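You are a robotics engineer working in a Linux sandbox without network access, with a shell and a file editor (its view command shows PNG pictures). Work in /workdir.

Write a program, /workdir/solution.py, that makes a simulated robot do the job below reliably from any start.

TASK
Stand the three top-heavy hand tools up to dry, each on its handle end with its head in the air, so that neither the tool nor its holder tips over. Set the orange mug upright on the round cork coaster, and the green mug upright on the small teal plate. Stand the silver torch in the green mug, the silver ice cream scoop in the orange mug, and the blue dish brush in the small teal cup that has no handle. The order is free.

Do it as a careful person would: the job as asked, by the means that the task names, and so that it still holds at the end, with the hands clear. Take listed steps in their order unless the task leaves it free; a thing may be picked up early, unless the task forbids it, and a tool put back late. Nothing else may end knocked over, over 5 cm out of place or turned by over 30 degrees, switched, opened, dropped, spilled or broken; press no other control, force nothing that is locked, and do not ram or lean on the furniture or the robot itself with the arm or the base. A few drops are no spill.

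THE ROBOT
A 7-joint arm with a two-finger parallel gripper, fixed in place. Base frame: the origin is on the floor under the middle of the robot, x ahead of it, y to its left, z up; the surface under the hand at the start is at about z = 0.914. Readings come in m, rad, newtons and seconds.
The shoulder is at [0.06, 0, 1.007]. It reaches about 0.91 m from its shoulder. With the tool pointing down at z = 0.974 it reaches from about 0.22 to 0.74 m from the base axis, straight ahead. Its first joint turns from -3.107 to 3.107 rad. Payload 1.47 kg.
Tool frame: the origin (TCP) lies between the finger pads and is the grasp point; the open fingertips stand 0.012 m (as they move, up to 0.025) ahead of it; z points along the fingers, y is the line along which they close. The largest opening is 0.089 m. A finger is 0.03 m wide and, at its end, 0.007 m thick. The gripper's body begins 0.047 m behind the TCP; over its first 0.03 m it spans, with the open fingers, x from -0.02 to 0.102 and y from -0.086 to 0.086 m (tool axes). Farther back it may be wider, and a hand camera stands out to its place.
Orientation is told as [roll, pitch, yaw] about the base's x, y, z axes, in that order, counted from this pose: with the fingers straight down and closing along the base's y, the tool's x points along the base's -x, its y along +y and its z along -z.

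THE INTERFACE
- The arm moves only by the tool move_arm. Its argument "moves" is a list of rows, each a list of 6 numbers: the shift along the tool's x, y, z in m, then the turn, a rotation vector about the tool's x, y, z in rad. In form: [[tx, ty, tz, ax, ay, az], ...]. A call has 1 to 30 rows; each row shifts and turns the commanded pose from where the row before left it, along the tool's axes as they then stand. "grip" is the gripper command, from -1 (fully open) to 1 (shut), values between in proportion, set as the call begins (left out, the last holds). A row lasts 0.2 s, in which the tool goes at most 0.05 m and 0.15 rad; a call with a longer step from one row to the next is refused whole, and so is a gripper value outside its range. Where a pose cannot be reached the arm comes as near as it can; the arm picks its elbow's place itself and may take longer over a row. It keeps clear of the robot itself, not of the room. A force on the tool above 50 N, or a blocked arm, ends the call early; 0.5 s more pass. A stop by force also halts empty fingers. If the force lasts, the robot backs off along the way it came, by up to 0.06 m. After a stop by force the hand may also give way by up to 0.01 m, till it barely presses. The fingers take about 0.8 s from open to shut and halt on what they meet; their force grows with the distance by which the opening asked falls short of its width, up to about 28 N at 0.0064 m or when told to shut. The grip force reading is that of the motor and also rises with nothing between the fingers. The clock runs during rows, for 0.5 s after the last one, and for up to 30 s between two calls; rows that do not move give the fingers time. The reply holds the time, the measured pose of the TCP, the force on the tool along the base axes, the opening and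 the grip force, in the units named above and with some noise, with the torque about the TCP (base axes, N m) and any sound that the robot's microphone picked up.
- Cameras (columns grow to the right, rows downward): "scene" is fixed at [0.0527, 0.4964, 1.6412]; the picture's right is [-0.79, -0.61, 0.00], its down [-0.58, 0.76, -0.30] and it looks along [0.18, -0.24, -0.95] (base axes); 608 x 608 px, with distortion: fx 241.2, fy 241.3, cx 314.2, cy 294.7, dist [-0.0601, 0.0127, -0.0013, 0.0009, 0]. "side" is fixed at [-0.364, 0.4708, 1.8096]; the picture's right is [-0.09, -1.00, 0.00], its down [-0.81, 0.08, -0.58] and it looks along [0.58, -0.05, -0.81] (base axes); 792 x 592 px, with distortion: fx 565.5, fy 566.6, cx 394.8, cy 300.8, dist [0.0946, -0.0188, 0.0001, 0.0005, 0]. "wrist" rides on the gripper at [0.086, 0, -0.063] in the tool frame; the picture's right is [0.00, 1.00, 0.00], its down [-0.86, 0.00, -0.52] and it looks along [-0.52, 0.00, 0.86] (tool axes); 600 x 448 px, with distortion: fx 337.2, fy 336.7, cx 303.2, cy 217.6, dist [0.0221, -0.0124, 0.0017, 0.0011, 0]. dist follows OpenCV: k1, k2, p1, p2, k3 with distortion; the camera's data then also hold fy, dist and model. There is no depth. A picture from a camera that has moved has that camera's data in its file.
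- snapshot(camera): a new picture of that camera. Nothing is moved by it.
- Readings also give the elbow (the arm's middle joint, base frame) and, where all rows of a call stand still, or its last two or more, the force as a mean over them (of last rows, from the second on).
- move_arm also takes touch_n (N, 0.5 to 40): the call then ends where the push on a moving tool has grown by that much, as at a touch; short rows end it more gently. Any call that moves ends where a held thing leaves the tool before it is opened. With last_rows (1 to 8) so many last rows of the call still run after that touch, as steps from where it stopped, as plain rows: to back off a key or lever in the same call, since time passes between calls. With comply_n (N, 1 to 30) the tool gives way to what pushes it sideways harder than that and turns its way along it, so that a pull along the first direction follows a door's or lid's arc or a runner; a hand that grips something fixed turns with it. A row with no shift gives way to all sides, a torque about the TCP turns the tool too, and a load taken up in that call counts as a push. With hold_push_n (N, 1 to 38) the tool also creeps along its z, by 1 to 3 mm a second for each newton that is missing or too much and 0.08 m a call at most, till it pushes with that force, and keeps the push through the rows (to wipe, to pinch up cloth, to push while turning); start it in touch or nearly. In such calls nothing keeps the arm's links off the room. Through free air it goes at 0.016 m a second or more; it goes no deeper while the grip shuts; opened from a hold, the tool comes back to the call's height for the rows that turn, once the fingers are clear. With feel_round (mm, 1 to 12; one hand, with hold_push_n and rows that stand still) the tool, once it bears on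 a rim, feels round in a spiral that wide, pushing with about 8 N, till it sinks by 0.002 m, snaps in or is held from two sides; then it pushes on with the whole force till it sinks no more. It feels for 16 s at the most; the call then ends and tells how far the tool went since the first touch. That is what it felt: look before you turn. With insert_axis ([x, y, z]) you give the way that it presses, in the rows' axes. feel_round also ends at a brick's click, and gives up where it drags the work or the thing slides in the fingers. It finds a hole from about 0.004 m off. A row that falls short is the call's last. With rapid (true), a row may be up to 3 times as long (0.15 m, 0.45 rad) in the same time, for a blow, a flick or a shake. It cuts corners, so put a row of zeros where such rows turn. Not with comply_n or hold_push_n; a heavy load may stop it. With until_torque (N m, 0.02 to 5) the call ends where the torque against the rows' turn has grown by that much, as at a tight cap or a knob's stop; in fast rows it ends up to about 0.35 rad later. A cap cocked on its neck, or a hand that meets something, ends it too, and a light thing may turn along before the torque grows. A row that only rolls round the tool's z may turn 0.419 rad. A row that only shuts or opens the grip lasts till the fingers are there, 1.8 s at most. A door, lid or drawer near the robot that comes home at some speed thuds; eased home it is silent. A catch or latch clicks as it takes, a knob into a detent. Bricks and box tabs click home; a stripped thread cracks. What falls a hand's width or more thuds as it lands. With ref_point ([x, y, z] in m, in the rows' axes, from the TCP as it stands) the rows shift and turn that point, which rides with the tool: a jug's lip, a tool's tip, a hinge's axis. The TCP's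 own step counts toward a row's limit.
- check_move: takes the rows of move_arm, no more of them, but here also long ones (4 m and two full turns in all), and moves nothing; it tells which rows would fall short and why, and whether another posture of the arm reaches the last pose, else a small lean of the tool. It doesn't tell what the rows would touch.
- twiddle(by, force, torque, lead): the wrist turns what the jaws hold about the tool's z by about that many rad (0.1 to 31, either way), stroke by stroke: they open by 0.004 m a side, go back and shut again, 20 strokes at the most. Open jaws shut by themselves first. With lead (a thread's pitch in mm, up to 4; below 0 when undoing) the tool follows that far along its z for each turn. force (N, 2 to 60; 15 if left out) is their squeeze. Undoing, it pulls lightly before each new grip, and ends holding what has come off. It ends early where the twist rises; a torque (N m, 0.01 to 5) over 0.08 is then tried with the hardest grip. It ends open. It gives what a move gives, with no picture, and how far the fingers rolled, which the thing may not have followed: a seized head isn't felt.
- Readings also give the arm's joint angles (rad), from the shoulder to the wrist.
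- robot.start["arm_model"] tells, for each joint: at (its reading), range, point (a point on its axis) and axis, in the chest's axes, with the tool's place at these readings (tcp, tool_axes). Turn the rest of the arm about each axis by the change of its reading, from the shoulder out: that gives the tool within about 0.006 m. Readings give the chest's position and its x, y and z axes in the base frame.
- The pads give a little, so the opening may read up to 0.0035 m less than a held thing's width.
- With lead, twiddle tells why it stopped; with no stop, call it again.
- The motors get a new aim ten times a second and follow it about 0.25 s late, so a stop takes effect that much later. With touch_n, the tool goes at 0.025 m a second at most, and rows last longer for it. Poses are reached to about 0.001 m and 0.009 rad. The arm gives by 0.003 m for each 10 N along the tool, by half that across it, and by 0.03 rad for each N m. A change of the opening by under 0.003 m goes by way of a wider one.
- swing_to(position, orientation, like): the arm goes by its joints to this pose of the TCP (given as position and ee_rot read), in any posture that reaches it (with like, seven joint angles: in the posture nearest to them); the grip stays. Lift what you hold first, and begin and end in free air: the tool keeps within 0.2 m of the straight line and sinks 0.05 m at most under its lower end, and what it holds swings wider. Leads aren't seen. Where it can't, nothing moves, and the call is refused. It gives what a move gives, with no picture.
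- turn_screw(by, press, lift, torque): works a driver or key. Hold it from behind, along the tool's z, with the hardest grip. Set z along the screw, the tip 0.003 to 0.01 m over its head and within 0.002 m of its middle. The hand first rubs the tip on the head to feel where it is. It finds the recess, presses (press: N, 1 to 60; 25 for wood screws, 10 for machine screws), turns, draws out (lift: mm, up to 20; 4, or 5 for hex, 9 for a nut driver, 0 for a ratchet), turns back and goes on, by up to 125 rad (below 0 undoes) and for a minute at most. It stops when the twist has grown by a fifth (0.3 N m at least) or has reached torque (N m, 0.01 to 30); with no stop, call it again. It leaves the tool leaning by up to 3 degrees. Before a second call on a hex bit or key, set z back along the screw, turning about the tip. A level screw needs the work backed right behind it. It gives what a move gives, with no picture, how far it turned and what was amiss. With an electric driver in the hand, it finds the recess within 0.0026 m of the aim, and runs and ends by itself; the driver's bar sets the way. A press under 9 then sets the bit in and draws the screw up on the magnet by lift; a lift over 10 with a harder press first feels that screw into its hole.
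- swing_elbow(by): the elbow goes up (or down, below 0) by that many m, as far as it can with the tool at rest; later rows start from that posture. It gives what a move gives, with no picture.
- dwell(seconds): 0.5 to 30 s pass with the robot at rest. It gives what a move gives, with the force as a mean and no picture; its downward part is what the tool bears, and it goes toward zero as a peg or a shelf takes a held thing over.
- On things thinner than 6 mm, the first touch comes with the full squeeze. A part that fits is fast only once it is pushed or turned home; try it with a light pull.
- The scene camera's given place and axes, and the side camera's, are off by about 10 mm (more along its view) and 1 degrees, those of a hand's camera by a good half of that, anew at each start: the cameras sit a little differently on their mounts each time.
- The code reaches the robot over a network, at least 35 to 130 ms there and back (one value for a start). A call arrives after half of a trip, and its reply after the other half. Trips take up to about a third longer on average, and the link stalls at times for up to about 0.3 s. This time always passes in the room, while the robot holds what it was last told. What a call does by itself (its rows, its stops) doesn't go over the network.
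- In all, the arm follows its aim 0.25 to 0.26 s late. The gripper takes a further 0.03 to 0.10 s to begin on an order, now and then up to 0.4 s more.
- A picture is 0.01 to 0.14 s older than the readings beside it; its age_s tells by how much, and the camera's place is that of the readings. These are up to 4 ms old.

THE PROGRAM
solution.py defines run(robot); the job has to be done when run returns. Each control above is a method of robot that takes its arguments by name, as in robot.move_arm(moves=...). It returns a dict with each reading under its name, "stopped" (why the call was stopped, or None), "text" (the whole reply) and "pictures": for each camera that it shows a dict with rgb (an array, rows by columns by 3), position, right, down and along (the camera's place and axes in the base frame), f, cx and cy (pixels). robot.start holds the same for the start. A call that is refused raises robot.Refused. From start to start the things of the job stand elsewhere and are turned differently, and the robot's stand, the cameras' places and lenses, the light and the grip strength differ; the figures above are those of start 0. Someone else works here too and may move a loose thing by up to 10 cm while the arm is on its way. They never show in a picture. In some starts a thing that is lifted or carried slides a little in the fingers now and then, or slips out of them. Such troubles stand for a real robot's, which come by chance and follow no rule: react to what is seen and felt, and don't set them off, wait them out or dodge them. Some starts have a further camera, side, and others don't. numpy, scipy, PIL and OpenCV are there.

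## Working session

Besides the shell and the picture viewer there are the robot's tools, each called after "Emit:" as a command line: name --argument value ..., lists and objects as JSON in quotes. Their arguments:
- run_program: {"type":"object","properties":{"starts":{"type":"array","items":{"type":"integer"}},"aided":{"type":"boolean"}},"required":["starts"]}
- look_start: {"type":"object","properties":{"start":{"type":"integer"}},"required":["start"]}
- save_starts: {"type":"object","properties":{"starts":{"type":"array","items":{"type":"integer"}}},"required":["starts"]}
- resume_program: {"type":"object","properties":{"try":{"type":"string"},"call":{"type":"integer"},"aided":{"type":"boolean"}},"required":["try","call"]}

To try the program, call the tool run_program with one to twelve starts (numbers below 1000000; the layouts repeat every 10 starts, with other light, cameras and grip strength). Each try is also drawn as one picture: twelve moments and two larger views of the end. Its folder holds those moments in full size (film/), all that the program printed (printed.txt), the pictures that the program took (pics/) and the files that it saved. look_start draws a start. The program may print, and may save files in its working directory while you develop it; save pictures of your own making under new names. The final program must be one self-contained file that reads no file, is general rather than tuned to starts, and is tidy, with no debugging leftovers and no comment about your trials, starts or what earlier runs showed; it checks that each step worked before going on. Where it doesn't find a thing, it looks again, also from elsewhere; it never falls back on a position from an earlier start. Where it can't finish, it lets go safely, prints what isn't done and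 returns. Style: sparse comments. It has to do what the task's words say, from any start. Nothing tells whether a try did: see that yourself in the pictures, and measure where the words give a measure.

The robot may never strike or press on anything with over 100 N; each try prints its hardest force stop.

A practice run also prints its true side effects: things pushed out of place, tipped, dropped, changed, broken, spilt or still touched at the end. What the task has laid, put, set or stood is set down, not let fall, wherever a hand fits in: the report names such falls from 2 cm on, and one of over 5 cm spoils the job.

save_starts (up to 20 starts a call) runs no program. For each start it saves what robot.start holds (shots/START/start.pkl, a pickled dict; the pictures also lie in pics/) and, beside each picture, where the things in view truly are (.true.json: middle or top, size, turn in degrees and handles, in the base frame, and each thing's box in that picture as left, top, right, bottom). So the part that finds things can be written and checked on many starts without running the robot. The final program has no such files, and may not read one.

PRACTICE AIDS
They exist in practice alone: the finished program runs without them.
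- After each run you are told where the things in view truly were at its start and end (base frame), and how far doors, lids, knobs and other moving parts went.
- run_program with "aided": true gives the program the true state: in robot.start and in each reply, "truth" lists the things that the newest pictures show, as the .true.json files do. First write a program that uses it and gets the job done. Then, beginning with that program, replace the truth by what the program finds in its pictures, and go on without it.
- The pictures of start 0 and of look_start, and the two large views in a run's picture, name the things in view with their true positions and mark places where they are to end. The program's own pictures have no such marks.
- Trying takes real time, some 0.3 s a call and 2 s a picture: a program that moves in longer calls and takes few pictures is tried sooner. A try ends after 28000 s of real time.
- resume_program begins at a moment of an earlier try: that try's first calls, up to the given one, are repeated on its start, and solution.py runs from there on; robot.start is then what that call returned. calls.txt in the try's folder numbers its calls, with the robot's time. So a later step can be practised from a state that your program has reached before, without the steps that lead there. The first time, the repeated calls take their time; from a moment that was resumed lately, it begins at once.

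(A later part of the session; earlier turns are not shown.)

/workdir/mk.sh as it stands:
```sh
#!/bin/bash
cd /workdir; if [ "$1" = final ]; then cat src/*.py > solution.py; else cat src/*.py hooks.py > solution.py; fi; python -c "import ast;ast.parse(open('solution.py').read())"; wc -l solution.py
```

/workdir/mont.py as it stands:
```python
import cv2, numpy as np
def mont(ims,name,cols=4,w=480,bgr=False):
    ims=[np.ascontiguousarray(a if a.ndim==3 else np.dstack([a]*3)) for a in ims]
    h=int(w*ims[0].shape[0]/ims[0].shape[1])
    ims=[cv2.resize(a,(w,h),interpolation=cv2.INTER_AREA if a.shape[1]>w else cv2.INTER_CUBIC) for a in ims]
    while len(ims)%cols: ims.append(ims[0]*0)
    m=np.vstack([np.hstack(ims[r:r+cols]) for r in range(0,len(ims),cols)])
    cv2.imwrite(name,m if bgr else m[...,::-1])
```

```bash
cd /workdir; cat src/30_finding.py
```

```text
# ---------------------------------------------------------------- finding things

CONTOUR, HOLLOW, GROOVE = range(3)
CELL = 0.003
BARREL = ("bare", box(np.linspace(0.01, 0.13, 12), np.linspace(-0.02, 0.02, 5), (0,)))
CORES = {TORCH: BARREL, SCOOP: BARREL, COASTER: ("cork", np.vstack([disc(0.015, 0.007), disc(0.03, 0.007)]))}


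@dataclass
class Sighting:
    pose: np.ndarray
    match: float           # how well the visible outline lies on edges of the right kind, 0 to 1
    seen: float            # share of the outline that is visible

    @property
    def merit(self):
        return self.match * min(self.seen + 0.15, 1)


def silhouettes(view, parts, T):
    """Each convex part's outline as a loop of points in the room."""
    placed = [carry(T, part) for part in parts]
    return [p[cv2.convexHull(view.project(p).astype(np.float32), returnPoints=False)[:, 0]] for p in placed]


def covered(view, loops, uv, grow=0.0):
    """Which picture points lie inside any of the loops."""
    result = np.zeros(uv.shape[:-1], bool)
    for loop in loops:
        corners = view.project(loop)
        sides = np.roll(corners, -1, 0) - corners
        inward = sides[:, ::-1] * [-1, 1] / (np.linalg.norm(sides, axis=1, keepdims=True) + 1e-9)
        result |= (uv @ inward.T - (corners * inward).sum(1) > -grow).all(-1)
    return result


def hide(view, name, T):
    """Mark the part of the view that this thing takes up as not clear."""
    shape = SHAPES[name]
    for part in shape.parts or (MUG_BODY, HANDLE[:, :3]):
        hull = cv2.convexHull(view.project(carry(T, part)).astype(np.int32))
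        cv2.fillConvexPoly(view.layer("clear"), hull, 0)
        cv2.polylines(view.layer("clear"), [hull], True, 0, 24)


def trace(view, loop):
    """Evenly spaced points on a loop, and its outward normals in the picture."""
    closed = np.vstack([loop, loop[:1]])
    sides = np.diff(view.project(closed), axis=0)
    length = np.r_[0, np.cumsum(np.linalg.norm(sides, axis=1))]
    at = np.linspace(0, length[-1], int(np.clip(length[-1] / 4, 12, 120)), endpoint=False)
    normals = sides[np.searchsorted(length[:-1], at, "right") - 1][:, ::-1] * [1, -1] + 1e-9
    return (np.stack([np.interp(at, length, closed[:, k]) for k in range(3)], 1),
            normals / np.linalg.norm(normals, axis=1, keepdims=True))


def outline(view, shape, T):
    """Points on a thing's edges, their normals in the picture and their kinds."""
    hulls, pieces = silhouettes(view, shape.parts, T), []
    for hull in hulls:
        p, n = trace(view, hull)
        keep = ~covered(view, [other for other in hulls if other is not hull], view.project(p), 0.5)
        pieces.append((p[keep], n[keep], CONTOUR))
    for loop in silhouettes(view, shape.hollows, T):
        pieces.append((*trace(view, loop), HOLLOW))
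    for loop in shape.grooves:
        p = carry(T, loop)
        across = (view.project(np.roll(p, 1, 0)) - view.project(np.roll(p, -1, 0)))[:, ::-1] * [1, -1] + 1e-9
        facing = (p - p.mean(0)) @ (view.p - p.mean(0))
        keep = facing > 0.4 * facing.max()
        pieces.append((p[keep], across[keep] / np.linalg.norm(across[keep], axis=1, keepdims=True), GROOVE))
    points, normals, kinds = zip(*pieces)
    return np.vstack(points), np.vstack(normals), np.repeat(kinds, [len(p) for p in points])


def edge_profiles(view, colour, at, normals, kinds):
    """How much each picture point looks like an edge of its kind, 0 to 1."""
    n = normals[:, None]

    def soft(x, half):
        return np.maximum(x, 0) / (np.abs(x) + half)

    def beside(name, pixels):
        return lookup(view.layer(name), at + pixels * n)

    if colour != "metal":
        reach = np.where(kinds == HOLLOW, -1, 1)[:, None, None] * (2.5 if colour == "cork" else 1.5)
        return np.clip(beside(colour, -reach) - beside(colour, reach), 0, 1)
    slopes = beside("slope", 0)
    across, along = (slopes * n).sum(-1), (slopes * n[..., ::-1] * [1, -1]).sum(-1)
    inner, outer = beside("shade", -1.8), beside("shade", 1.8)
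    return np.choose(kinds[:, None], [soft(np.abs(across) - np.abs(along), 0.01) * np.where(across < 0, 1, 0.4),
                                      soft(outer - inner, 0.15),
                                      soft(np.minimum(inner, outer) - beside("shade", 0), 0.03)])


def nudge(pivot, change):
    """The motion by change (shift and turn) in the axes of pivot."""
    M = np.eye(4)
    M[:3, :3], M[:3, 3] = Rotation.from_rotvec(change[3:]).as_matrix(), change[:3]
    return pivot @ M @ np.linalg.inv(pivot)


def fit_outline(view, shape, T, pivot, spans):
    """Move T within spans (shifts and turns about pivot) till the outline lies on the picture's edges."""
    ways = np.diag(spans)[np.flatnonzero(spans)]
    count = 15 if len(ways) > 2 else 41
    ticks = np.array(list(itertools.product(np.linspace(-1, 1, count), repeat=len(ways))), np.float32)
    for scale in (1, 0.45, 0.1):
        points, normals, kinds = outline(view, shape, T)
        uv = view.project(points)
        rates = np.stack([((view.project(carry(nudge(pivot, way * 0.01), points)) - uv) * normals).sum(1)
                          for way in ways], 1).astype(np.float32) * 100 * scale
        reach = int(min(np.abs(rates).sum(1).max(), 150)) + 3
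        at = uv[:, None] + normals[:, None] * np.arange(-2 * reach, 2 * reach + 1)[:, None] / 2
        visible = lookup(view.layer("clear"), at)
        edges = edge_profiles(view, shape.colour, at, normals, kinds) * visible
        edges = gaussian_filter1d(edges, np.clip(2.5 * np.abs(rates).mean() / count, 1, 12), axis=1)
        index = np.clip(2 * (rates @ ticks.T + reach) + 0.5, 0, 4 * reach).astype(np.int32)
        weights = np.array([1, 0.4, 0.5])[kinds] / np.bincount(kinds)[kinds]
        best = (weights @ np.take_along_axis(edges, index, 1) - 0.001 * (ticks ** 2).sum(1)).argmax()
        T = nudge(pivot, scale * ticks[best] @ ways) @ T
    rows = np.arange(len(points))
    shown, found = visible[rows, index[:, best]] > 0.5, edges[rows, index[:, best]]
    if shape.colour == "metal":
        contour, hollow, groove = (found[shown & (kinds == k)].sum() / max((shown & (kinds == k)).sum(), 8)
                                   for k in range(3))
        match = (ramp(contour, 0.2, 0.45) * ramp(groove, 0.15, 0.5) if shape.grooves
                 else ramp(contour, 0.3, 0.6) * ramp(hollow, 0.1, 0.45))
    else:
        match = ramp(found[shown], 0, 0.55).sum() / max(shown.sum(), 1)
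    return Sighting(T, float(match), float(shown.mean()))


def resting(name, p, yaw=0.0, floor=TOP):
    height, rise = SHAPES[name].rest
    return frame([p[0], p[1], floor + height], yaw, rise)


def middle_of(name, T):
    return carry(T, np.array([0.09 if name in TOOLS else 0.0, 0, 0]))


def coarse(image):
    """A millimetre map averaged over cells of CELL."""
    k = round(CELL / 0.001)
    n = len(image) // k
    return image[:n * k, :n * k].reshape(n, k, n, k).mean((1, 3))


def directions(image):
    """Edges as complex numbers of length up to 1 at twice their angle, so that their sign drops out."""
    g = (cv2.Sobel(image, -1, 1, 0) + 1j * cv2.Sobel(image, -1, 0, 1)) / 8
    return g * g / (np.abs(g) ** 2 + 0.012 ** 2)


@functools.lru_cache(None)
def template(name, yaw):
    """What a thing looks like from above: its edge directions if of metal, else where its colour is and is not."""
    shape, T = SHAPES[name], frame(np.zeros(3), yaw)
    n = 3 * int(((shape.radius or 0.1) + 0.02) / CELL) + 1
    drawing = np.zeros((2 * n + 1, 2 * n + 1), np.uint8)

    def corners(part):
        xy = (carry(T, part) - middle_of(name, T))[:, :2] * 1000 + n
        return cv2.convexHull(np.rint(xy * 16).astype(np.int32))

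    for part in shape.parts:
        cv2.fillConvexPoly(drawing, corners(part), 1, shift=4)
    if shape.colour == "metal":
        cv2.polylines(drawing, [corners(mark) for mark in shape.hollows + shape.grooves], True, 0, 2, shift=4)
        edges = directions(0.1 * blur(drawing.astype(np.float32), 1.2))
        return (coarse(edges / np.abs(edges).sum()) * 9).astype(np.complex64)
    if name in MUGS:
        r = np.hypot(*np.mgrid[-n:n + 1, -n:n + 1]) / 1000
        drawing, beside = np.abs(r - 0.0385) < 0.002, np.abs(r - 0.029) < 0.004
    else:
        beside = np.abs(cv2.distanceTransform(1 - drawing, cv2.DIST_L2, 3) - 9) < 6
    return (coarse(drawing / drawing.sum() - 0.8 * beside / beside.sum()) * 9).astype(np.float32)


def guesses(view, name, centre, half, floor):
    """Rough poses at which the view, spread out flat, looks like the thing."""
    shape = SHAPES[name]
    grid = plane_grid(centre, half + 0.1, CELL, floor + shape.height)
    uv = view.project(grid).astype(np.float32)
    fine = cv2.resize(uv, None, fx=3, fy=3)
    if shape.colour == "metal":
        flat = coarse(directions(lookup(view.layer("detail"), fine))) * lookup(view.layer("grey"), uv)
    else:
        flat = coarse(lookup(view.layer(shape.colour), fine))
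    flat = flat * lookup(view.layer("clear"), uv)
    if np.abs(flat).sum() * CELL ** 2 < 0.0004:
        return
    yaws = np.linspace(0, 2 * np.pi, 60, endpoint=False) if name in TOOLS else np.zeros(1)
    scores = np.stack([correlate(flat, template(name, yaw), "same", "fft").real for yaw in yaws])
    scores *= np.linalg.norm(grid[..., :2] - centre[:2], axis=2) < half
    least = max(0.5 * scores.max(), 0.1)
    for _ in range(4):
        k, i, j = np.unravel_index(scores.argmax(), scores.shape)
        if scores[k, i, j] < least:
            return
        yield resting(name, grid[i, j] - middle_of(name, frame(np.zeros(3), yaws[k])), yaws[k], floor)
        scores[np.abs(wrap(yaws - yaws[k])) < 0.5] *= np.linalg.norm(grid - grid[i, j], axis=2) > 0.03


def settle(view, name, T):
    """Fit a thing that rests on a level face, starting from pose T."""
    spans = [0.012, 0.009, 0, 0, 0, 0.12] if name in TOOLS else [0.03, 0.03, 0, 0, 0, 0]
    sighting = fit_outline(view, SHAPES[name], T, frame(middle_of(name, T), yaw_of(T)), spans)
    if name in CORES:
        layer, points = CORES[name]
        points = carry(sighting.pose, points)[None]
        fill = np.average(view.sample(layer, points), weights=view.sample("clear", points) + 1e-6)
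        sighting.match *= float(ramp(fill, 0.3, 0.65))
    return sighting


def sightings(view, name, centre=None, half=0.36, floor=TOP):
    centre = view.middle() if centre is None else centre
    return [settle(view, name, T) for T in guesses(view, name, centre, half, floor)]


def handle_yaw(views, name, T):
    """The turn of a mug that puts its handle where the views show its colour."""
    shape, yaws = SHAPES[name], np.linspace(-np.pi, np.pi, 120, endpoint=False)
    handles = np.stack([carry(frame(T[:3, 3], yaw), HANDLE[:, :3]) for yaw in yaws])
    votes = np.zeros(len(yaws))
    for view in views:
        body = silhouettes(view, [MUG_BODY], T)
        free = ~covered(view, body, view.project(handles), 3) * view.sample("clear", handles)
        votes += (free * (view.sample(shape.colour, handles) - 0.4)).sum(1)
    return yaws[gaussian_filter1d(votes, 1, mode="wrap").argmax()]


def counter_edge(views):
    """Direction and distance from the shoulder of the line at which the bare counter begins."""
    grid = plane_grid(SHOULDER, 0.7, 0.005, TOP)
    seen = [view.sample("clear", grid) for view in views]
    evidence = sum(s * (2 * view.sample("bare", grid) - 1) for s, view in zip(seen, views)) / np.maximum(sum(seen), 1)
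    normals, steps = np.linspace(-2, 2, 161), []
    for normal in normals:
        depth = np.clip((grid - SHOULDER) @ toward(normal) / 0.005, 0, 101).astype(int)
        profile = np.bincount(depth.ravel(), evidence.ravel(), 102)[1:-1]
        steps.append(np.correlate(profile, np.repeat([-1, 1], 6), "valid"))
    i, j = np.unravel_index(np.argmax(steps), np.shape(steps))
    return normals[i], (j + 7) * 0.005


def standing_clutter(views, poses, edge):
    """Spheres at the back of the counter through which no view sees bare counter."""
    grid = plane_grid(SHOULDER, 1.0, 0.025, TOP)
    standing = (grid - SHOULDER) @ toward(edge[0]) - edge[1] > 0.28
    things = [carry(T, SHAPES[name].spheres[:, :3]) for name, T in poses.items()]
    loops = [silhouettes(view, things, np.eye(4)) for view in views]
    spheres = []
    for height in np.arange(0, 0.34, 0.03):
        points, blocked = grid + height * UP, np.zeros(standing.shape, bool)
        for view, known in zip(views, loops):
            seen = (view.sample("clear", points) > 0.9) & ~covered(view, known, view.project(points), 14)
            bare = view.sample("bare", points) > 0.5
            blocked |= seen & ~bare
            standing &= ~(seen & bare)
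        if height == 0:
            standing &= blocked
        spheres.append(points[standing])
    centres = np.vstack(spheres)
    return np.c_[centres, np.full(len(centres), 0.015)]
```

```bash
cd /workdir; cat src/40_plan.py src/50_arm.py
```

```text
# ---------------------------------------------------------------- planning

NEVER = 1000.0
TURNS = (0, 0.3, -0.3, 0.6, -0.6, 0.9, -0.9, 1.2, -1.2)


@dataclass(frozen=True)
class Handling:
    width: float           # between the pads when held
    hover: float           # height over the grasp from which it is seen last
    stations: tuple = ()   # where along a tool it may be held
    foot: float = 0.0      # how far off the holder's middle its end stands
    lean: float = 0.0      # at which it then rests on the rim


HANDLING = {
    ORANGE: Handling(0.012, 0.07),
    GREEN: Handling(0.012, 0.07),
    TORCH: Handling(0.0435, 0.11, (0.143,), 0.015, 0.39),
    SCOOP: Handling(0.018, 0.11, (0.122, 0.112), 0.015, 0.42),
    BRUSH: Handling(0.028, 0.11, (0.137,), 0.011, 0.44),
}


@functools.lru_cache(None)
def hand_spheres(width):
    half, tip = width / 2, fingertip(width)
    finger = np.vstack([beads((x, half + 0.0035, tip - 0.004, 0.004), (x, half + 0.0035, tip - 0.018, 0.004),
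                              (x, half + 0.007, tip - 0.024, 0.007), (x, half + 0.007, tip - 0.04, 0.007), step=0.012)
                        for x in (-0.011, 0, 0.011)]
                       + [beads((0, half + 0.012, tip - 0.052, 0.017), (0, half + 0.024, tip - 0.075, 0.02),
                                (0, 0.018, -0.105, 0.039), step=0.03)])
    camera = beads((0.086, 0, -0.066, 0.023), (0.075, 0, -0.095, 0.014), (0.04, 0, -0.135, 0.014), step=0.03)
    return np.vstack([finger, finger * [1, -1, 1, 1], camera, beads((0, 0, -0.14, 0.046), (0, 0, -0.26, 0.05), step=0.04)])


def forearm(poses):
    """Wrist points for these poses, and the centres of spheres that cover wrist and forearm."""
    z = poses[:, :3, 2]
    behind = poses[:, :3, 3] - 0.247 * z
    offset = unit(np.cross(z, np.cross(UP, behind - SHOULDER)))
    wrist = behind - 0.076 * offset
    reach = np.clip(np.linalg.norm(wrist - SHOULDER, axis=1, keepdims=True), 0.1, 0.648)
    out = unit(wrist - SHOULDER)
    along = (reach ** 2 + 0.298 ** 2 - 0.351 ** 2) / (2 * reach)
    elbow = SHOULDER + along * out + np.sqrt(np.maximum(0.298 ** 2 - along ** 2, 0)) * unit(UP - out * out[:, 2:])
    aside = 0.04 * np.cross(z, offset)
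    return wrist, np.stack([wrist + aside, wrist - aside] + [wrist + k * (elbow - wrist) for k in (0.2, 0.4, 0.6)], 1)


def cylindrical(T):
    p = T[:3, 3]
    return np.array([azimuth(p), radius(p), p[2], wrap(heading_of(T) - azimuth(p)), tilt_of(T)])


def strain(poses):
    """Cost of coming near the limits of the arm."""
    wrist = forearm(poses)[0] - SHOULDER
    reach, out = np.linalg.norm(wrist, axis=1), np.hypot(wrist[:, 0], wrist[:, 1])
    roll = max(abs(cylindrical(T)[3]) for T in poses)
    if reach.max() > 0.642 or reach.min() < 0.2 or out.min() < 0.07 or roll > 3.03:
        return NEVER
    return 3 * (ramp(reach.max(), 0.61, 0.642) + ramp(reach.min(), 0.28, 0.2) + ramp(out.min(), 0.14, 0.07))


class Obstacles:
    """Everything on the counter as spheres; the clutter's extent is only a guess, so it costs but never forbids."""

    def __init__(self, poses, clutter, extra=()):
        firm = np.vstack([carry_spheres(T, SHAPES[name].spheres) for name, T in poses.items()] + [*extra, np.zeros((4, 4))])
        soft = np.vstack([clutter, np.zeros((4, 4))])
        self.firm, self.soft = ((cKDTree(s[:, :3]), np.r_[s[:, 3], 0]) for s in (firm, soft))

    @staticmethod
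    def gaps(kind, centres, radii):
        tree, sizes = kind
        distance, index = tree.query(centres, 3, distance_upper_bound=0.13)
        return np.minimum((distance - sizes[index]).min(-1), 0.2).min(0) - radii

    def risk(self, poses, spheres, arm=True, floor=True, margin=None):
        """Cost of bringing spheres, and the forearm, near to things when their frame goes through poses."""
        poses = np.array(poses)
        centres = spheres[:, :3] @ poses[:, :3, :3].transpose(0, 2, 1) + poses[:, None, :3, 3]
        radii = spheres[:, 3]
        if arm:
            centres, radii = np.concatenate([centres, forearm(poses)[1]], 1), np.r_[radii, np.full(5, 0.052)]
        margins = np.clip(1.5 * radii, 0.012, 0.04) if margin is None else margin
        gaps = self.gaps(self.firm, centres, radii)
        above = centres[..., 2].min(0) - radii - TOP
        gaps = np.minimum(gaps, np.where(floor | (radii > 0.018), above, 1) if arm or floor else 1)
        cost = 6 * (ramp(gaps, margins, 0) ** 2).max() + 3 * ramp(self.gaps(self.soft, centres, radii).min(), 0.04, -0.02)
        return cost + NEVER * (gaps.min() < 0.001) + (strain(poses) if arm else 0)


def between(a, b, count):
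    return [shifted(a, k * (b - a)[:3, 3]) for k in np.linspace(0, 1, count)]


def lifted(T, thing, by):
    """T drawn back along the thing's z axis, the way on which the fingers come and go."""
    return shifted(T, by * thing[:3, 2])


@dataclass
class Grasp:
    hand: np.ndarray
    opening: float
    cost: float


def grasps(name, T):
    """Mugs are pinched by the rim at one side; tools are taken just under or by the head."""
    handling = HANDLING[name]
    if name in MUGS:
        for side, turn, (tilt, cost) in itertools.product((1, -1), TURNS, ((0.7, 0), (0.4, 1), (0.95, 1))):
            heading = azimuth(T[:3, 3]) + turn
            p = T[:3, 3] + 0.087 * UP + side * 0.038 * toward(heading + np.pi / 2) - 0.003 * toward(heading)
            yield Grasp(hand_pose(p, heading, tilt), 0.035, cost + turn ** 2)
        return
    ways = ((0, -0.15, 0), (0, 0.05, 1), (0.13, -0.15, 2), (-0.13, -0.15, 2), (0, 0.25, 3), (np.pi, 0.5, 5))
    for station, (turn, tilt, cost), spare in itertools.product(handling.stations, ways, (0.022, 0.016, 0.01)):
        p = carry(T, np.array([station, 0, 0]))
        p[2] = T[2, 3] - SHAPES[name].rest[0] + 0.03 + 0.007 * abs(tilt)
        cost += 100 * (0.022 - spare) + 50 * abs(station - handling.stations[0])
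        yield Grasp(hand_pose(p, yaw_of(T) + turn, tilt), handling.width + spare, cost)


def squared_up(name, T, hand):
    """The thing's pose in the hand once the pads have centred it."""
    if name in TOOLS:
        turn = wrap(2 * (heading_of(hand) - yaw_of(T))) / 2
        T = nudge(frame(hand[:3, 3]), np.r_[0, 0, 0, 0, 0, turn]) @ T
    grip = np.linalg.inv(hand) @ T
    grip[1, 3] = 0 if name in TOOLS else np.sign(grip[1, 3]) * 0.0375
    return grip


@dataclass
class Landing:
    """Poses of the thing: over its place, touching down and at rest."""
    over: np.ndarray
    down: np.ndarray
    rest: np.ndarray
    turn: float
    cost: float = 0.0


def landing(name, grip, base, turn):
    p = base[:3, 3] + SHAPES[GOAL[name]].floor * UP
    heading = azimuth(p) + turn
    if name in MUGS:
        down = frame(p, heading - heading_of(np.linalg.inv(grip)))
        return Landing(shifted(down, 0.035 * UP), down, down, turn)
    handling = HANDLING[name]
    foot = p - handling.foot * toward(heading) + 0.004 * UP
    down, rest = (frame(foot, heading, np.pi / 2 - lean) for lean in (handling.lean - 0.14, handling.lean))
    return Landing(shifted(down, (SHAPES[GOAL[name]].height + 0.018) * down[:3, 0]), down, rest, turn)


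def without(poses, *names):
    return {name: T for name, T in poses.items() if name not in names}


def best_landing(name, grip, opening, poses, clutter):
    everything = Obstacles(without(poses, name), clutter)
    others = Obstacles(without(poses, name, GOAL[name]), clutter)
    options = [landing(name, grip, poses[GOAL[name]], turn) for turn in TURNS]
    for option in options:
        over, down, rest = (T @ np.linalg.inv(grip) for T in (option.over, option.down, option.rest))
        hands = [over, down] + between(rest, lifted(rest, option.rest, 0.07), 3)
        option.cost = (option.turn ** 2 + everything.risk(hands, hand_spheres(opening))
                       + others.risk([option.over, option.down, option.rest], SHAPES[name].spheres, False, False))
    return min(options, key=lambda option: option.cost)


def best_grasp(name, poses, clutter):
    """The grasp that is safest to take and to set down from, with the landing that goes with it."""
    T, hover = poses[name], HANDLING[name].hover
    obstacles = Obstacles(without(poses, name), clutter, [carry_spheres(T, HANDLE)] if name in MUGS else [])
    options = list(grasps(name, T))
    for option in options:
        way = between(option.hand, lifted(option.hand, T, hover), 5)
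        option.cost += obstacles.risk(way, hand_spheres(option.opening), floor=False)
    best = None
    for option in sorted(options, key=lambda option: option.cost):
        if best and (option.cost >= min(best[0].cost, NEVER)):
            break
        end = best_landing(name, squared_up(name, T, option.hand), option.opening, poses, clutter)
        option.cost += end.cost
        if not best or option.cost < best[0].cost:
            best = option, end
    return best


def best_order(todo, poses, clutter):
    """The order of the steps in which they hinder each other least, mugs first where it is all the same."""
    rests = {}

    @functools.lru_cache(None)
    def finish(left):
        options = []
        for name in left:
            if GOAL[name] not in left:
                grasp, end = best_grasp(name, {**poses, **{n: rests[n] for n in todo if n not in left}}, clutter)
                rests[name] = end.rest
                cost, order = finish(tuple(n for n in left if n != name))
                early = name in TOOLS and any(n in MUGS for n in left)
                options.append((cost + grasp.cost + early, [name] + order))
        return min(options, default=(0, []))

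    return finish(tuple(todo))[1]


def sweep(stops):
    """Poses close together on a way through stops given in cylindrical terms."""
    poses = []
    for a, b in zip(stops, stops[1:]):
        d = b - a
        length = max(np.linalg.norm([d[0] * max(a[1], b[1]), d[1], d[2]]), abs(d[0] + d[3]) / 3, abs(d[4]) / 3)
        for c in np.linspace(a, b, int(np.ceil(length / 0.028)) + 1)[1:]:
            poses.append(hand_pose(polar(*c[:3]), c[0] + c[3], c[4]))
    return poses


def best_route(start, goal, spheres, obstacles, lowest):
    """Up, round the shoulder and down, as low as keeps clear of everything."""
    a, b = cylindrical(start), cylindrical(goal)
    best = 2 * NEVER, None
    for rise, pull in itertools.product((0, 0.025, 0.05, 0.08, 0.12, 0.17, 0.22), (0, 0.08, 0.16, 0.28)):
        cost = 12 * rise + 4 * pull
        if cost >= best[0]:
            continue
        floor = max(min(a[2], b[2]) + rise, lowest)
        bound = max(max(a[1], b[1]) - pull, 0.34)
        vias = [np.r_[c[0], min(c[1], bound), max(c[2], floor), c[3:]] for c in (a, b)]
        poses = sweep([a, *vias, b])[:-1] + [goal]
        cost += obstacles.risk(poses, spheres, margin=0.035)
        if cost < best[0]:
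            best = cost, poses
    return best


# ---------------------------------------------------------------- the arm

class Trouble(Exception):
    """A step did not go as planned."""


def distance(a, b):
    """How far apart two poses are, in m and in rad."""
    return np.linalg.norm((a - b)[:3, 3]), Rotation.from_matrix(a[:3, :3].T @ b[:3, :3]).magnitude()


class Arm:
    def __init__(self, robot):
        self.robot = robot
        self.read(robot.start)

    def read(self, reply):
        self.hand = np.eye(4)
        self.hand[:3, :3] = Rotation.from_euler("xyz", reply["ee_rot"]).as_matrix() @ FINGERS_DOWN
        self.hand[:3, 3] = reply["position"]
        self.width = reply["gripper_width"]
        return reply.get("stopped")

    def glide(self, poses, pace=0.04, **options):
        """Pass through the poses; returns why the arm was stopped, if it was."""
        rows, here = [], self.hand
        for pose in poses:
            step = np.linalg.inv(here) @ pose
            shift, turn = step[:3, 3], Rotation.from_matrix(step[:3, :3]).as_rotvec()
            n = int(max(np.linalg.norm(shift) / pace, np.linalg.norm(turn) / (3.3 * pace))) + 1
            rows += [np.r_[Rotation.from_rotvec(-turn * i / n).apply(shift / n), turn / n].tolist() for i in range(n)]
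            here = pose
        rows.append([0.0] * 6)
        for i in range(0, len(rows), 30):
            if stop := self.read(self.robot.move_arm(moves=rows[i:i + 30], **options)):
                return stop
        return None

    def go(self, poses, pace=0.04):
        if stop := self.glide(poses, pace):
            raise Trouble(stop)
        off, turned = distance(self.hand, poses[-1])
        if off > 0.015 or turned > 0.08:
            raise Trouble("the arm fell short of its pose")

    def feel(self, poses, force):
        """Move slowly till a touch; returns whether there was one."""
        return bool(self.glide(poses, touch_n=force))

    def open_to(self, width):
        self.read(self.robot.move_arm(moves=[[0.0] * 6], grip=float(np.clip(1 - 2 * width / WIDEST, -1, 1))))

    def unfold(self):
        """Take up a posture with the elbow high and the camera on the far side of the hand."""
        angle = float(azimuth(self.hand[:3, 3]))
        self.read(self.robot.swing_to(position=polar(angle, 0.34, 1.23).tolist(),
                                      orientation=[0, 0.6, float(wrap(angle - np.pi))],
                                      like=[angle, -0.5, 0, 2, 0, 1.2, 0]))
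```

```bash
cd /workdir; cat src/60_job.py; cat hooks.py; cat ana.py; cat dev.py
```

```text
# ---------------------------------------------------------------- the job

LIKELY, SURE = 0.5, 0.75
ON_MAT = {ORANGE: 0.011, GREEN: 0.018}


def overview(p):
    """A hand pose from which the camera has p a little above the middle of its picture."""
    tilt = np.clip(0.54 + 1.3 * (radius(p) - 0.5), 0.15, 1.0)
    hand = hand_pose(np.zeros(3), azimuth(p), tilt)
    return shifted(hand, np.r_[p[:2], TOP + 0.03] - carry(hand, np.array([-0.08, 0, 0.26])))


class Job:
    def __init__(self, robot):
        self.robot, self.arm = robot, Arm(robot)
        self.mount = np.zeros(6)
        self.poses, self.standing = {}, set()
        self.clutter, self.edge = np.zeros((0, 4)), None
        self.held = self.grip = self.view = None

    # ---- seeing

    def look(self):
        picture = self.robot.snapshot(camera="wrist")["pictures"]["wrist"]
        self.view = View(picture, self.arm.hand, self.arm.width)
        self.view.remount(self.mount)
        if self.held:
            hide(self.view, self.held, self.arm.hand @ self.grip)
        return self.view

    def floor_for(self, name, p):
        mat = GOAL[name] if name in MUGS else None
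        if mat in self.poses and apart(p, self.poses[mat][:3, 3]) < 0.45 * SHAPES[mat].radius + 0.01:
            return TOP + SHAPES[mat].floor
        return TOP

    def spot(self, views, name):
        """The best sighting of a thing in the views, tried first where it was."""
        found, old = [], self.poses.get(name)
        for view in views:
            if old is not None:
                found.append((settle(view, name, old), view))
                if found[-1][0].merit > SURE:
                    continue
            found += [(sighting, view) for sighting in sightings(view, name)]
        if not found:
            return Sighting(np.eye(4), 0, 0)
        best, view = max(found, key=lambda f: f[0].merit - 0.2 * apart(f[1].p, middle_of(name, f[0].pose)))
        if name in MUGS and best.merit > LIKELY:
            rim = view.rays(view.project(carry(best.pose, SHAPES[name].height * UP)))
            floor = self.floor_for(name, best.pose[:3, 3])
            T = resting(name, view.hit(rim, floor + SHAPES[name].height)[0], 0, floor)
            best.pose = resting(name, T[:3, 3], handle_yaw(views, name, T), floor)
        return best

    def take_in(self, view, wanted):
        """Update the things that the view shows; returns whether the wanted one is among them."""
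        found = False
        for name in [wanted] + [n for n in self.poses if n != wanted]:
            if name == self.held or name in self.standing:
                continue
            if name != wanted and apart(middle_of(name, self.poses[name]), view.middle()) > 0.35:
                continue
            sighting = self.spot([view], name)
            if sighting.merit > (LIKELY if name == wanted else SURE):
                self.poses[name] = sighting.pose
                found |= name == wanted
        return found

    def survey(self, skew=0.0):
        """Look over the whole counter and place everything that is not standing in a holder."""
        views = []

        def visit(*stops):
            for angle, r, turn, tilt in stops:
                self.travel(hand_pose(polar(angle, r, 1.23), angle + turn, tilt))
                views.append(self.look())

        self.arm.open_to(0)
        if self.edge is None:
            start = azimuth(self.arm.hand[:3, 3])
            visit((start - 0.3, 0.36, 0.5, 0.45), (start + 0.3, 0.36, -0.5, 0.45))
            self.mount = calibrate(views)
            self.edge = counter_edge(views)
        done = [azimuth(view.hand[:3, 3]) for view in views]
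        near = [a for a in self.edge[0] + skew + np.array([-0.85, -0.3, 0.3, 0.85])
                if all(abs(a - b) > 0.2 for b in done)]
        visit(*[(a, 0.36, 0.4 * (-1) ** i, 0.45) for i, a in enumerate(near)])
        visit(*[(self.edge[0] + skew + a, 0.53, 0, 0.8) for a in (0.8, 0.25, -0.35)])
        if done:
            self.mount = calibrate(views)
            self.edge = counter_edge(views)
        found = set()
        for name in (COASTER, PLATE, CUP) + MUGS + TOOLS:
            if name not in self.standing and (sighting := self.spot(views, name)).merit > LIKELY:
                self.poses[name] = sighting.pose
                found.add(name)
        if done:
            self.clutter = standing_clutter(views, self.poses, self.edge)
        return found

    def viewpoints(self, name, base):
        """Poses near base from which the thing can be seen, best first."""
        heading, spheres, obstacles = heading_of(base), self.spheres(), self.obstacles()
        shape = SHAPES[name]
        marks = carry(self.poses[name], shape.spheres[:, :3] if name in TOOLS else disc(shape.radius + 0.01, shape.height))
        options = []
        for back, aside, up in itertools.product((0, 0.06, 0.12, 0.18), (0, 0.06, -0.06, 0.12, -0.12), (0, 0.04, 0.09)):
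            hand = shifted(base, aside * toward(heading + np.pi / 2) - back * toward(heading) + up * UP)
            shown = self.view.sample("clear", carry(self.view.hand @ np.linalg.inv(hand), marks)[None]).mean()
            options.append((12 * (1 - shown) + 4 * (back + abs(aside)) + 10 * up
                            + obstacles.risk([hand], spheres, margin=0.035), hand))
        return [hand for cost, hand in sorted(options, key=lambda option: option[0]) if cost < NEVER]

    def seek(self, name, base, tries):
        """Look for a thing about where it was, from several places if need be."""
        tried = []
        for hand in self.viewpoints(name, base):
            if len(tried) < tries and all(distance(hand, other)[0] > 0.11 for other in tried):
                tried.append(hand)
                self.travel(hand)
                if self.take_in(self.look(), name):
                    return True
        return False

    def find(self, name):
        if name in self.poses and self.seek(name, overview(middle_of(name, self.poses[name])), 2):
            return
        if name not in self.survey(np.random.uniform(-0.25, 0.25)):
            raise Trouble(f"the {name} is not to be seen")

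    # ---- moving

    def spheres(self):
        spheres = hand_spheres(round(self.arm.width, 3))
        if self.held:
            spheres = np.vstack([spheres, carry_spheres(self.grip, SHAPES[self.held].spheres)])
        return spheres

    def obstacles(self):
        return Obstacles(without(self.poses, self.held), self.clutter)

    def travel(self, goal):
        lowest = 0 if self.held else TOP + 0.15
        cost, poses = best_route(self.arm.hand, goal, self.spheres(), self.obstacles(), lowest)
        if cost >= NEVER:
            raise Trouble("there is no free way")
        self.arm.go(poses, 0.03 if self.held else 0.045)

    # ---- handling

    def approach(self, name):
        """Come to hover over the thing; returns the grasp as seen from there."""
        for _ in range(4):
            grasp, _ = best_grasp(name, self.poses, self.clutter)
            if grasp.cost >= NEVER:
                raise Trouble(f"there is no room to take the {name}")
            before = dict(self.poses)
            self.arm.open_to(grasp.opening)
            self.travel(lifted(grasp.hand, before[name], HANDLING[name].hover))
            if not self.take_in(self.look(), name):
                self.find(name)
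            elif all(apart(middle_of(n, T), middle_of(n, self.poses[n])) < 0.012 for n, T in before.items()):
                if name in MUGS:
                    self.poses[name][:3, :3] = before[name][:3, :3]
                if distance(before[name], self.poses[name])[1] < 0.1:
                    return replace(grasp, hand=self.poses[name] @ np.linalg.inv(before[name]) @ grasp.hand)
        raise Trouble(f"the {name} is not where it seemed")

    def holding(self, name):
        return 0.3 * HANDLING[name].width < self.arm.width < HANDLING[name].width + 0.008

    def pick(self, name, grasp):
        T = self.poses[name]
        self.arm.go([lifted(grasp.hand, T, HANDLING[name].hover - 0.01), lifted(grasp.hand, T, 0.055)], 0.03)
        self.arm.feel([grasp.hand], 4)
        if distance(self.arm.hand, grasp.hand)[0] > 0.007:
            raise Trouble(f"the fingers met something on their way to the {name}")
        self.arm.open_to(0)
        if not self.holding(name):
            self.arm.open_to(grasp.opening)
            raise Trouble(f"the fingers missed the {name}")
        self.held, self.grip, self.opening = name, squared_up(name, T, self.arm.hand), grasp.opening
        self.look()
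        self.arm.go([shifted(self.arm.hand, 0.04 * UP)], 0.015)
        self.look()

    def hand_for(self, T):
        return T @ np.linalg.inv(self.grip)

    def best_landing(self):
        end = best_landing(self.held, self.grip, self.opening, self.poses, self.clutter)
        if end.cost >= NEVER:
            raise Trouble(f"there is no room to set the {self.held} down")
        return end

    def deliver(self, name):
        goal = GOAL[name]
        for _ in range(3):
            if not self.seek(goal, self.hand_for(self.best_landing().over), 4):
                raise Trouble(f"the {goal} is not to be seen")
            end = self.best_landing()
            self.travel(self.hand_for(end.over))
            self.look()
            if self.set_down(end):
                return
        raise Trouble(f"the {name} does not go down to its place")

    def set_down(self, end):
        """Lower the held thing till it bears, and let go if that is at the right height."""
        over, down = self.hand_for(end.over), self.hand_for(end.down)
        self.arm.go([over], 0.02)
        touched = self.arm.feel([down, shifted(down, -0.012 * UP)], 2.5)
        high = self.arm.hand[2, 3] - down[2, 3]
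        self.note("touch", touched, round(high, 4))
        if not self.holding(self.held):
            raise Trouble(f"the {self.held} slipped out")
        if not touched or abs(high) > 0.011:
            self.arm.go([over], 0.02)
            return False
        rest = shifted(end.rest, high * UP)
        if distance(end.down, end.rest)[1] > 0.01:
            self.arm.feel([self.hand_for(rest)], 2.5)
        self.look()
        name, self.held = self.held, None
        self.arm.open_to(self.opening)
        self.poses[name] = end.rest
        self.arm.go([lifted(self.arm.hand, end.rest, 0.07)], 0.02)
        return True

    def transfer(self, name):
        self.find(name)
        self.pick(name, self.approach(name))
        self.deliver(name)
        if name in TOOLS:
            self.standing.add(name)
            self.look()
        self.find(GOAL[name] if name in TOOLS else name)

    def recover(self):
        if self.held and self.holding(self.held):
            T = self.poses[self.held]
            self.travel(self.hand_for(shifted(T, 0.04 * UP)))
            self.set_down(Landing(shifted(T, 0.04 * UP), T, T, 0))
        self.held = None
        self.arm.glide([shifted(self.arm.hand, max(TOP + 0.16 - self.arm.hand[2, 3], 0.03) * UP)], 0.02)
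        self.look()

    def done(self, name):
        if name in TOOLS:
            return name in self.standing
        return (name in self.poses and GOAL[name] in self.poses
                and apart(self.poses[name][:3, 3], self.poses[GOAL[name]][:3, 3]) < ON_MAT[name])

    def note(self, *words):
        pass

    def work(self):
        self.arm.unfold()
        self.survey()
        for _ in range(12):
            todo = [name for name in GOAL if not self.done(name)]
            if not todo:
                break
            try:
                for name in SHAPES:
                    if name not in self.poses:
                        self.find(name)
                self.transfer(best_order(todo, self.poses, self.clutter)[0])
            except Trouble as trouble:
                print(f"Trying again: {trouble}")
                self.recover()
        for name in GOAL:
            if not self.done(name):
                print(f"Not done: the {name} is not at its place, the {GOAL[name]}.")


def run(robot):
    Job(robot).work()


# ---------------------------------------------------------------- development log (not in the final program)
import pickle, sys, time, traceback
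np.set_printoptions(precision=3, suppress=True, linewidth=200)
_F = open("log.txt", "w")
_LOG = []
def _P(*a): print(*a, file=_F, flush=True)
def _stack():
    return ">".join(f.name for f in traceback.extract_stack()[:-2] if hasattr(Job, f.name) and f.name not in ("work", "look"))
class _Spy:
    def __init__(s, robot):
        s.r, s.start, s.Refused, s.last, s.n, s.job = robot, robot.start, robot.Refused, robot.start, 0, None
    def __getattr__(s, name):
        def call(**k):
            s.n += 1
            r = getattr(s.r, name)(**k)
            if name == "snapshot":
                j = s.job
                _LOG.append(dict(tag=_stack(), cam=k["camera"], pic=r["pictures"][k["camera"]], truth=r.get("truth"), n=s.n,
                                 last={a: b for a, b in s.last.items() if a not in ("pictures",)},
                                 poses={a: b.copy() for a, b in j.poses.items()}, held=j.held, grip=j.grip, mount=j.mount, standing=set(j.standing)))
                _P(s.n, "pic", len(_LOG) - 1, _stack())
            elif "position" in r:
                s.last = r
                _P(s.n, r["clock"], name, _stack(), len(k.get("moves", ())), {a: round(b, 2) for a, b in k.items() if a in ("grip", "touch_n")}, r["position"], "w", r["gripper_width"], "F", r["contact_force"],
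                   "el", r["elbow"][2], "J", [round(a, 1) for a in r["joint angles"]], *(["STOP", r["stopped"]] if r["stopped"] else []),
                   *[f"!! {a}: {b}" for a, b in r.items() if "reach" in a or "sound" in a or "heard" in a or "micro" in a])
            return r
        return call
Job.note = lambda self, *w: _P("NOTE", *w)
_spot = Job.spot
def _spot2(self, views, name):
    s = _spot(self, views, name)
    if s.merit > 0.3: _P("   spot", name, f"{s.match:.2f} {s.seen:.2f}", middle_of(name, s.pose), f"{np.degrees(yaw_of(s.pose)):.0f}")
    return s
Job.spot = _spot2
_init = Trouble.__init__
def _tinit(self, *a):
    _P("TROUBLE", *a, _stack()); Exception.__init__(self, *a)
Trouble.__init__ = _tinit
def run(robot):
    spy = _Spy(robot); t = time.time()
    try:
        spy.job = Job(spy); spy.job.work()
    except Exception:
        _P(traceback.format_exc()); print(traceback.format_exc()[-500:])
    finally:
        _P("END", time.time() - t, spy.job.mount, spy.job.edge, {a: b[:3, 3] for a, b in spy.job.poses.items()})
        pickle.dump(_LOG, open("log.pkl", "wb"))
from dev import *
from S import *
import re
np.set_printoptions(precision=3,suppress=True,linewidth=200)
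def loadrun(d):
    L=pickle.load(open(d+'/log.pkl','rb'))
    for l in L:
        l['v']=View(l['pic'],handof(l['last']),l['last']['gripper_width']) if l['cam']=='wrist' else View(l['pic'])
        if l['cam']=='wrist': l['v'].remount(L[-1]['mount'])
    return L
def raw(l,poses):
    """truth entries by my names"""
    out={}
    for t in l['truth'] or []:
        if 'centre' not in t or 'size' not in t: continue
        if t['name']=='mug':
            c=[n for n in MUGS if n in poses]
            if not c: continue
            n=min(c,key=lambda n:apart(poses[n][:3,3],t['centre']))
        elif t['name'] in NM: n=NM[t['name']]
        else: continue
        out[n]=t
    return out
CEN={TORCH:(0.0835,0,0),SCOOP:(0.095,0,-0.003),BRUSH:(0.085,0,0.006),ORANGE:(0.0188,0,0.0475),GREEN:(0.0188,0,0.0475),CUP:(0,0,0.0375),PLATE:(0,0,0.012),COASTER:(0,0,0.0035)}
def report(d):
    L=loadrun(d); print('==',d); last={}
    for i,l in enumerate(L):
        P=dict(l['poses'])
        if l['held']: P[l['held']]=l['v'].hand@l['grip']
        R=raw(l,P)
        for n,t in R.items():
            if n==l['held']:
                T=P[n]; H=l['v'].hand; e=H[:3,:3].T@(t['centre']-carry(T,np.array(CEN[n])))*1000
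                tl=np.degrees(np.arccos(T[2,2]))
                if np.linalg.norm(e)>6 or abs(t['tilt']-tl)>4.5: print(f'  {i} {l["tag"][9:]} held {n[:6]} err(hand)',e.round(),'tilt',t['tilt'],round(tl),'w',l['v'].width)
                last.pop(n,None)
            else:
                if n in last and (np.linalg.norm(np.subtract(t['centre'],last[n]['centre']))>0.004 or abs(t['tilt']-last[n]['tilt'])>3):
                    print(f'  {i} {l["tag"]} MOVED {n[:6]}',np.subtract(t['centre'],last[n]['centre']),'yaw',t['yaw']-last[n]['yaw'],'tilt',t['tilt'],'since',last[n]['i'])
                last[n]=dict(t,i=i)
    for s in open(d+'/log.txt'):
        if s.startswith('TROUBLE') or '!!' in s or 'Traceback' in s: print('  ',s.strip()[-130:])
    print('   touch',re.findall(r'NOTE touch (.*)',open(d+'/log.txt').read()),'min elbow',min(map(float,re.findall(r' el (\S+)',open(d+'/log.txt').read()))))
    print('   end',{n[:5]:(t['tilt'] if n not in MUGS else (t['tilt'],round(apart(np.array(t['centre'])-0.0188*toward(np.radians(t['yaw'])),last[GOAL[n]]['centre'])*1000))) for n,t in last.items() if n not in (PLATE,COASTER)})
if __name__=='__main__':
    for a in sys.argv[1:]:
        for d in sorted(glob.glob(f'runs/{a}*')): report(d)
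import glob, pickle, types, sys, time, numpy as np, cv2
from mont import mont
def build(extra=''):
    return ''.join(open(f).read() for f in sorted(glob.glob('/workdir/src/*.py')))
S=types.ModuleType('S'); sys.modules['S']=S; exec(compile(build(),'S','exec'),S.__dict__)
def handof(last):
    T=np.eye(4); T[:3,:3]=S.Rotation.from_euler('xyz',last['ee_rot']).as_matrix()@S.FINGERS_DOWN; T[:3,3]=last['position']; return T
def load(d,e=None):
    L=pickle.load(open(d+'/log.pkl','rb'))
    for l in L:
        l['v']=S.View(l['pic'],handof(l['last']),l['last']['gripper_width']) if l['cam']=='wrist' else S.View(l['pic'])
        if l['cam']=='wrist' and e is not None: l['v'].remount(e)
    return L
NM={'cork coaster':S.COASTER,'side plate':S.PLATE,'torch':S.TORCH,'dish brush':S.BRUSH,'ice cream scoop':S.SCOOP,'brush cup':S.CUP}
def truth(T):
    out={}; m=0
    for t in T:
        if t['name']=='brush cup' and 'top' in t: out[S.CUP]=S.frame(np.r_[t['top'][:2],t['top'][2]-0.004]); continue
        if 'centre' not in t or 'size' not in t: continue
        c=np.array(t['centre']); y=np.radians(t['yaw']); h=S.toward(y)
        if t['name']=='mug':
            out[S.MUGS[m]]=S.frame(np.r_[(c-0.0188*h)[:2],t['foot_top_z'][0]],y); m+=1
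        elif t['name'] in NM and t['name']!='brush cup':
            n=NM[t['name']]
            if n in S.TOOLS:
                z,r=S.SHAPES[n].rest; out[n]=S.frame(np.r_[(c-h*t['size'][0]/2)[:2],t['foot_top_z'][0]+z],y,r)
            else: out[n]=S.frame(np.r_[c[:2],t['foot_top_z'][0]])
    return out
```

```bash
cd /workdir; df -h . | tail -1; du -sh runs; ./mk.sh
```

```text
/dev/vda        252G  2.2G   79G   3% /
630M	runs
1297 solution.py
```

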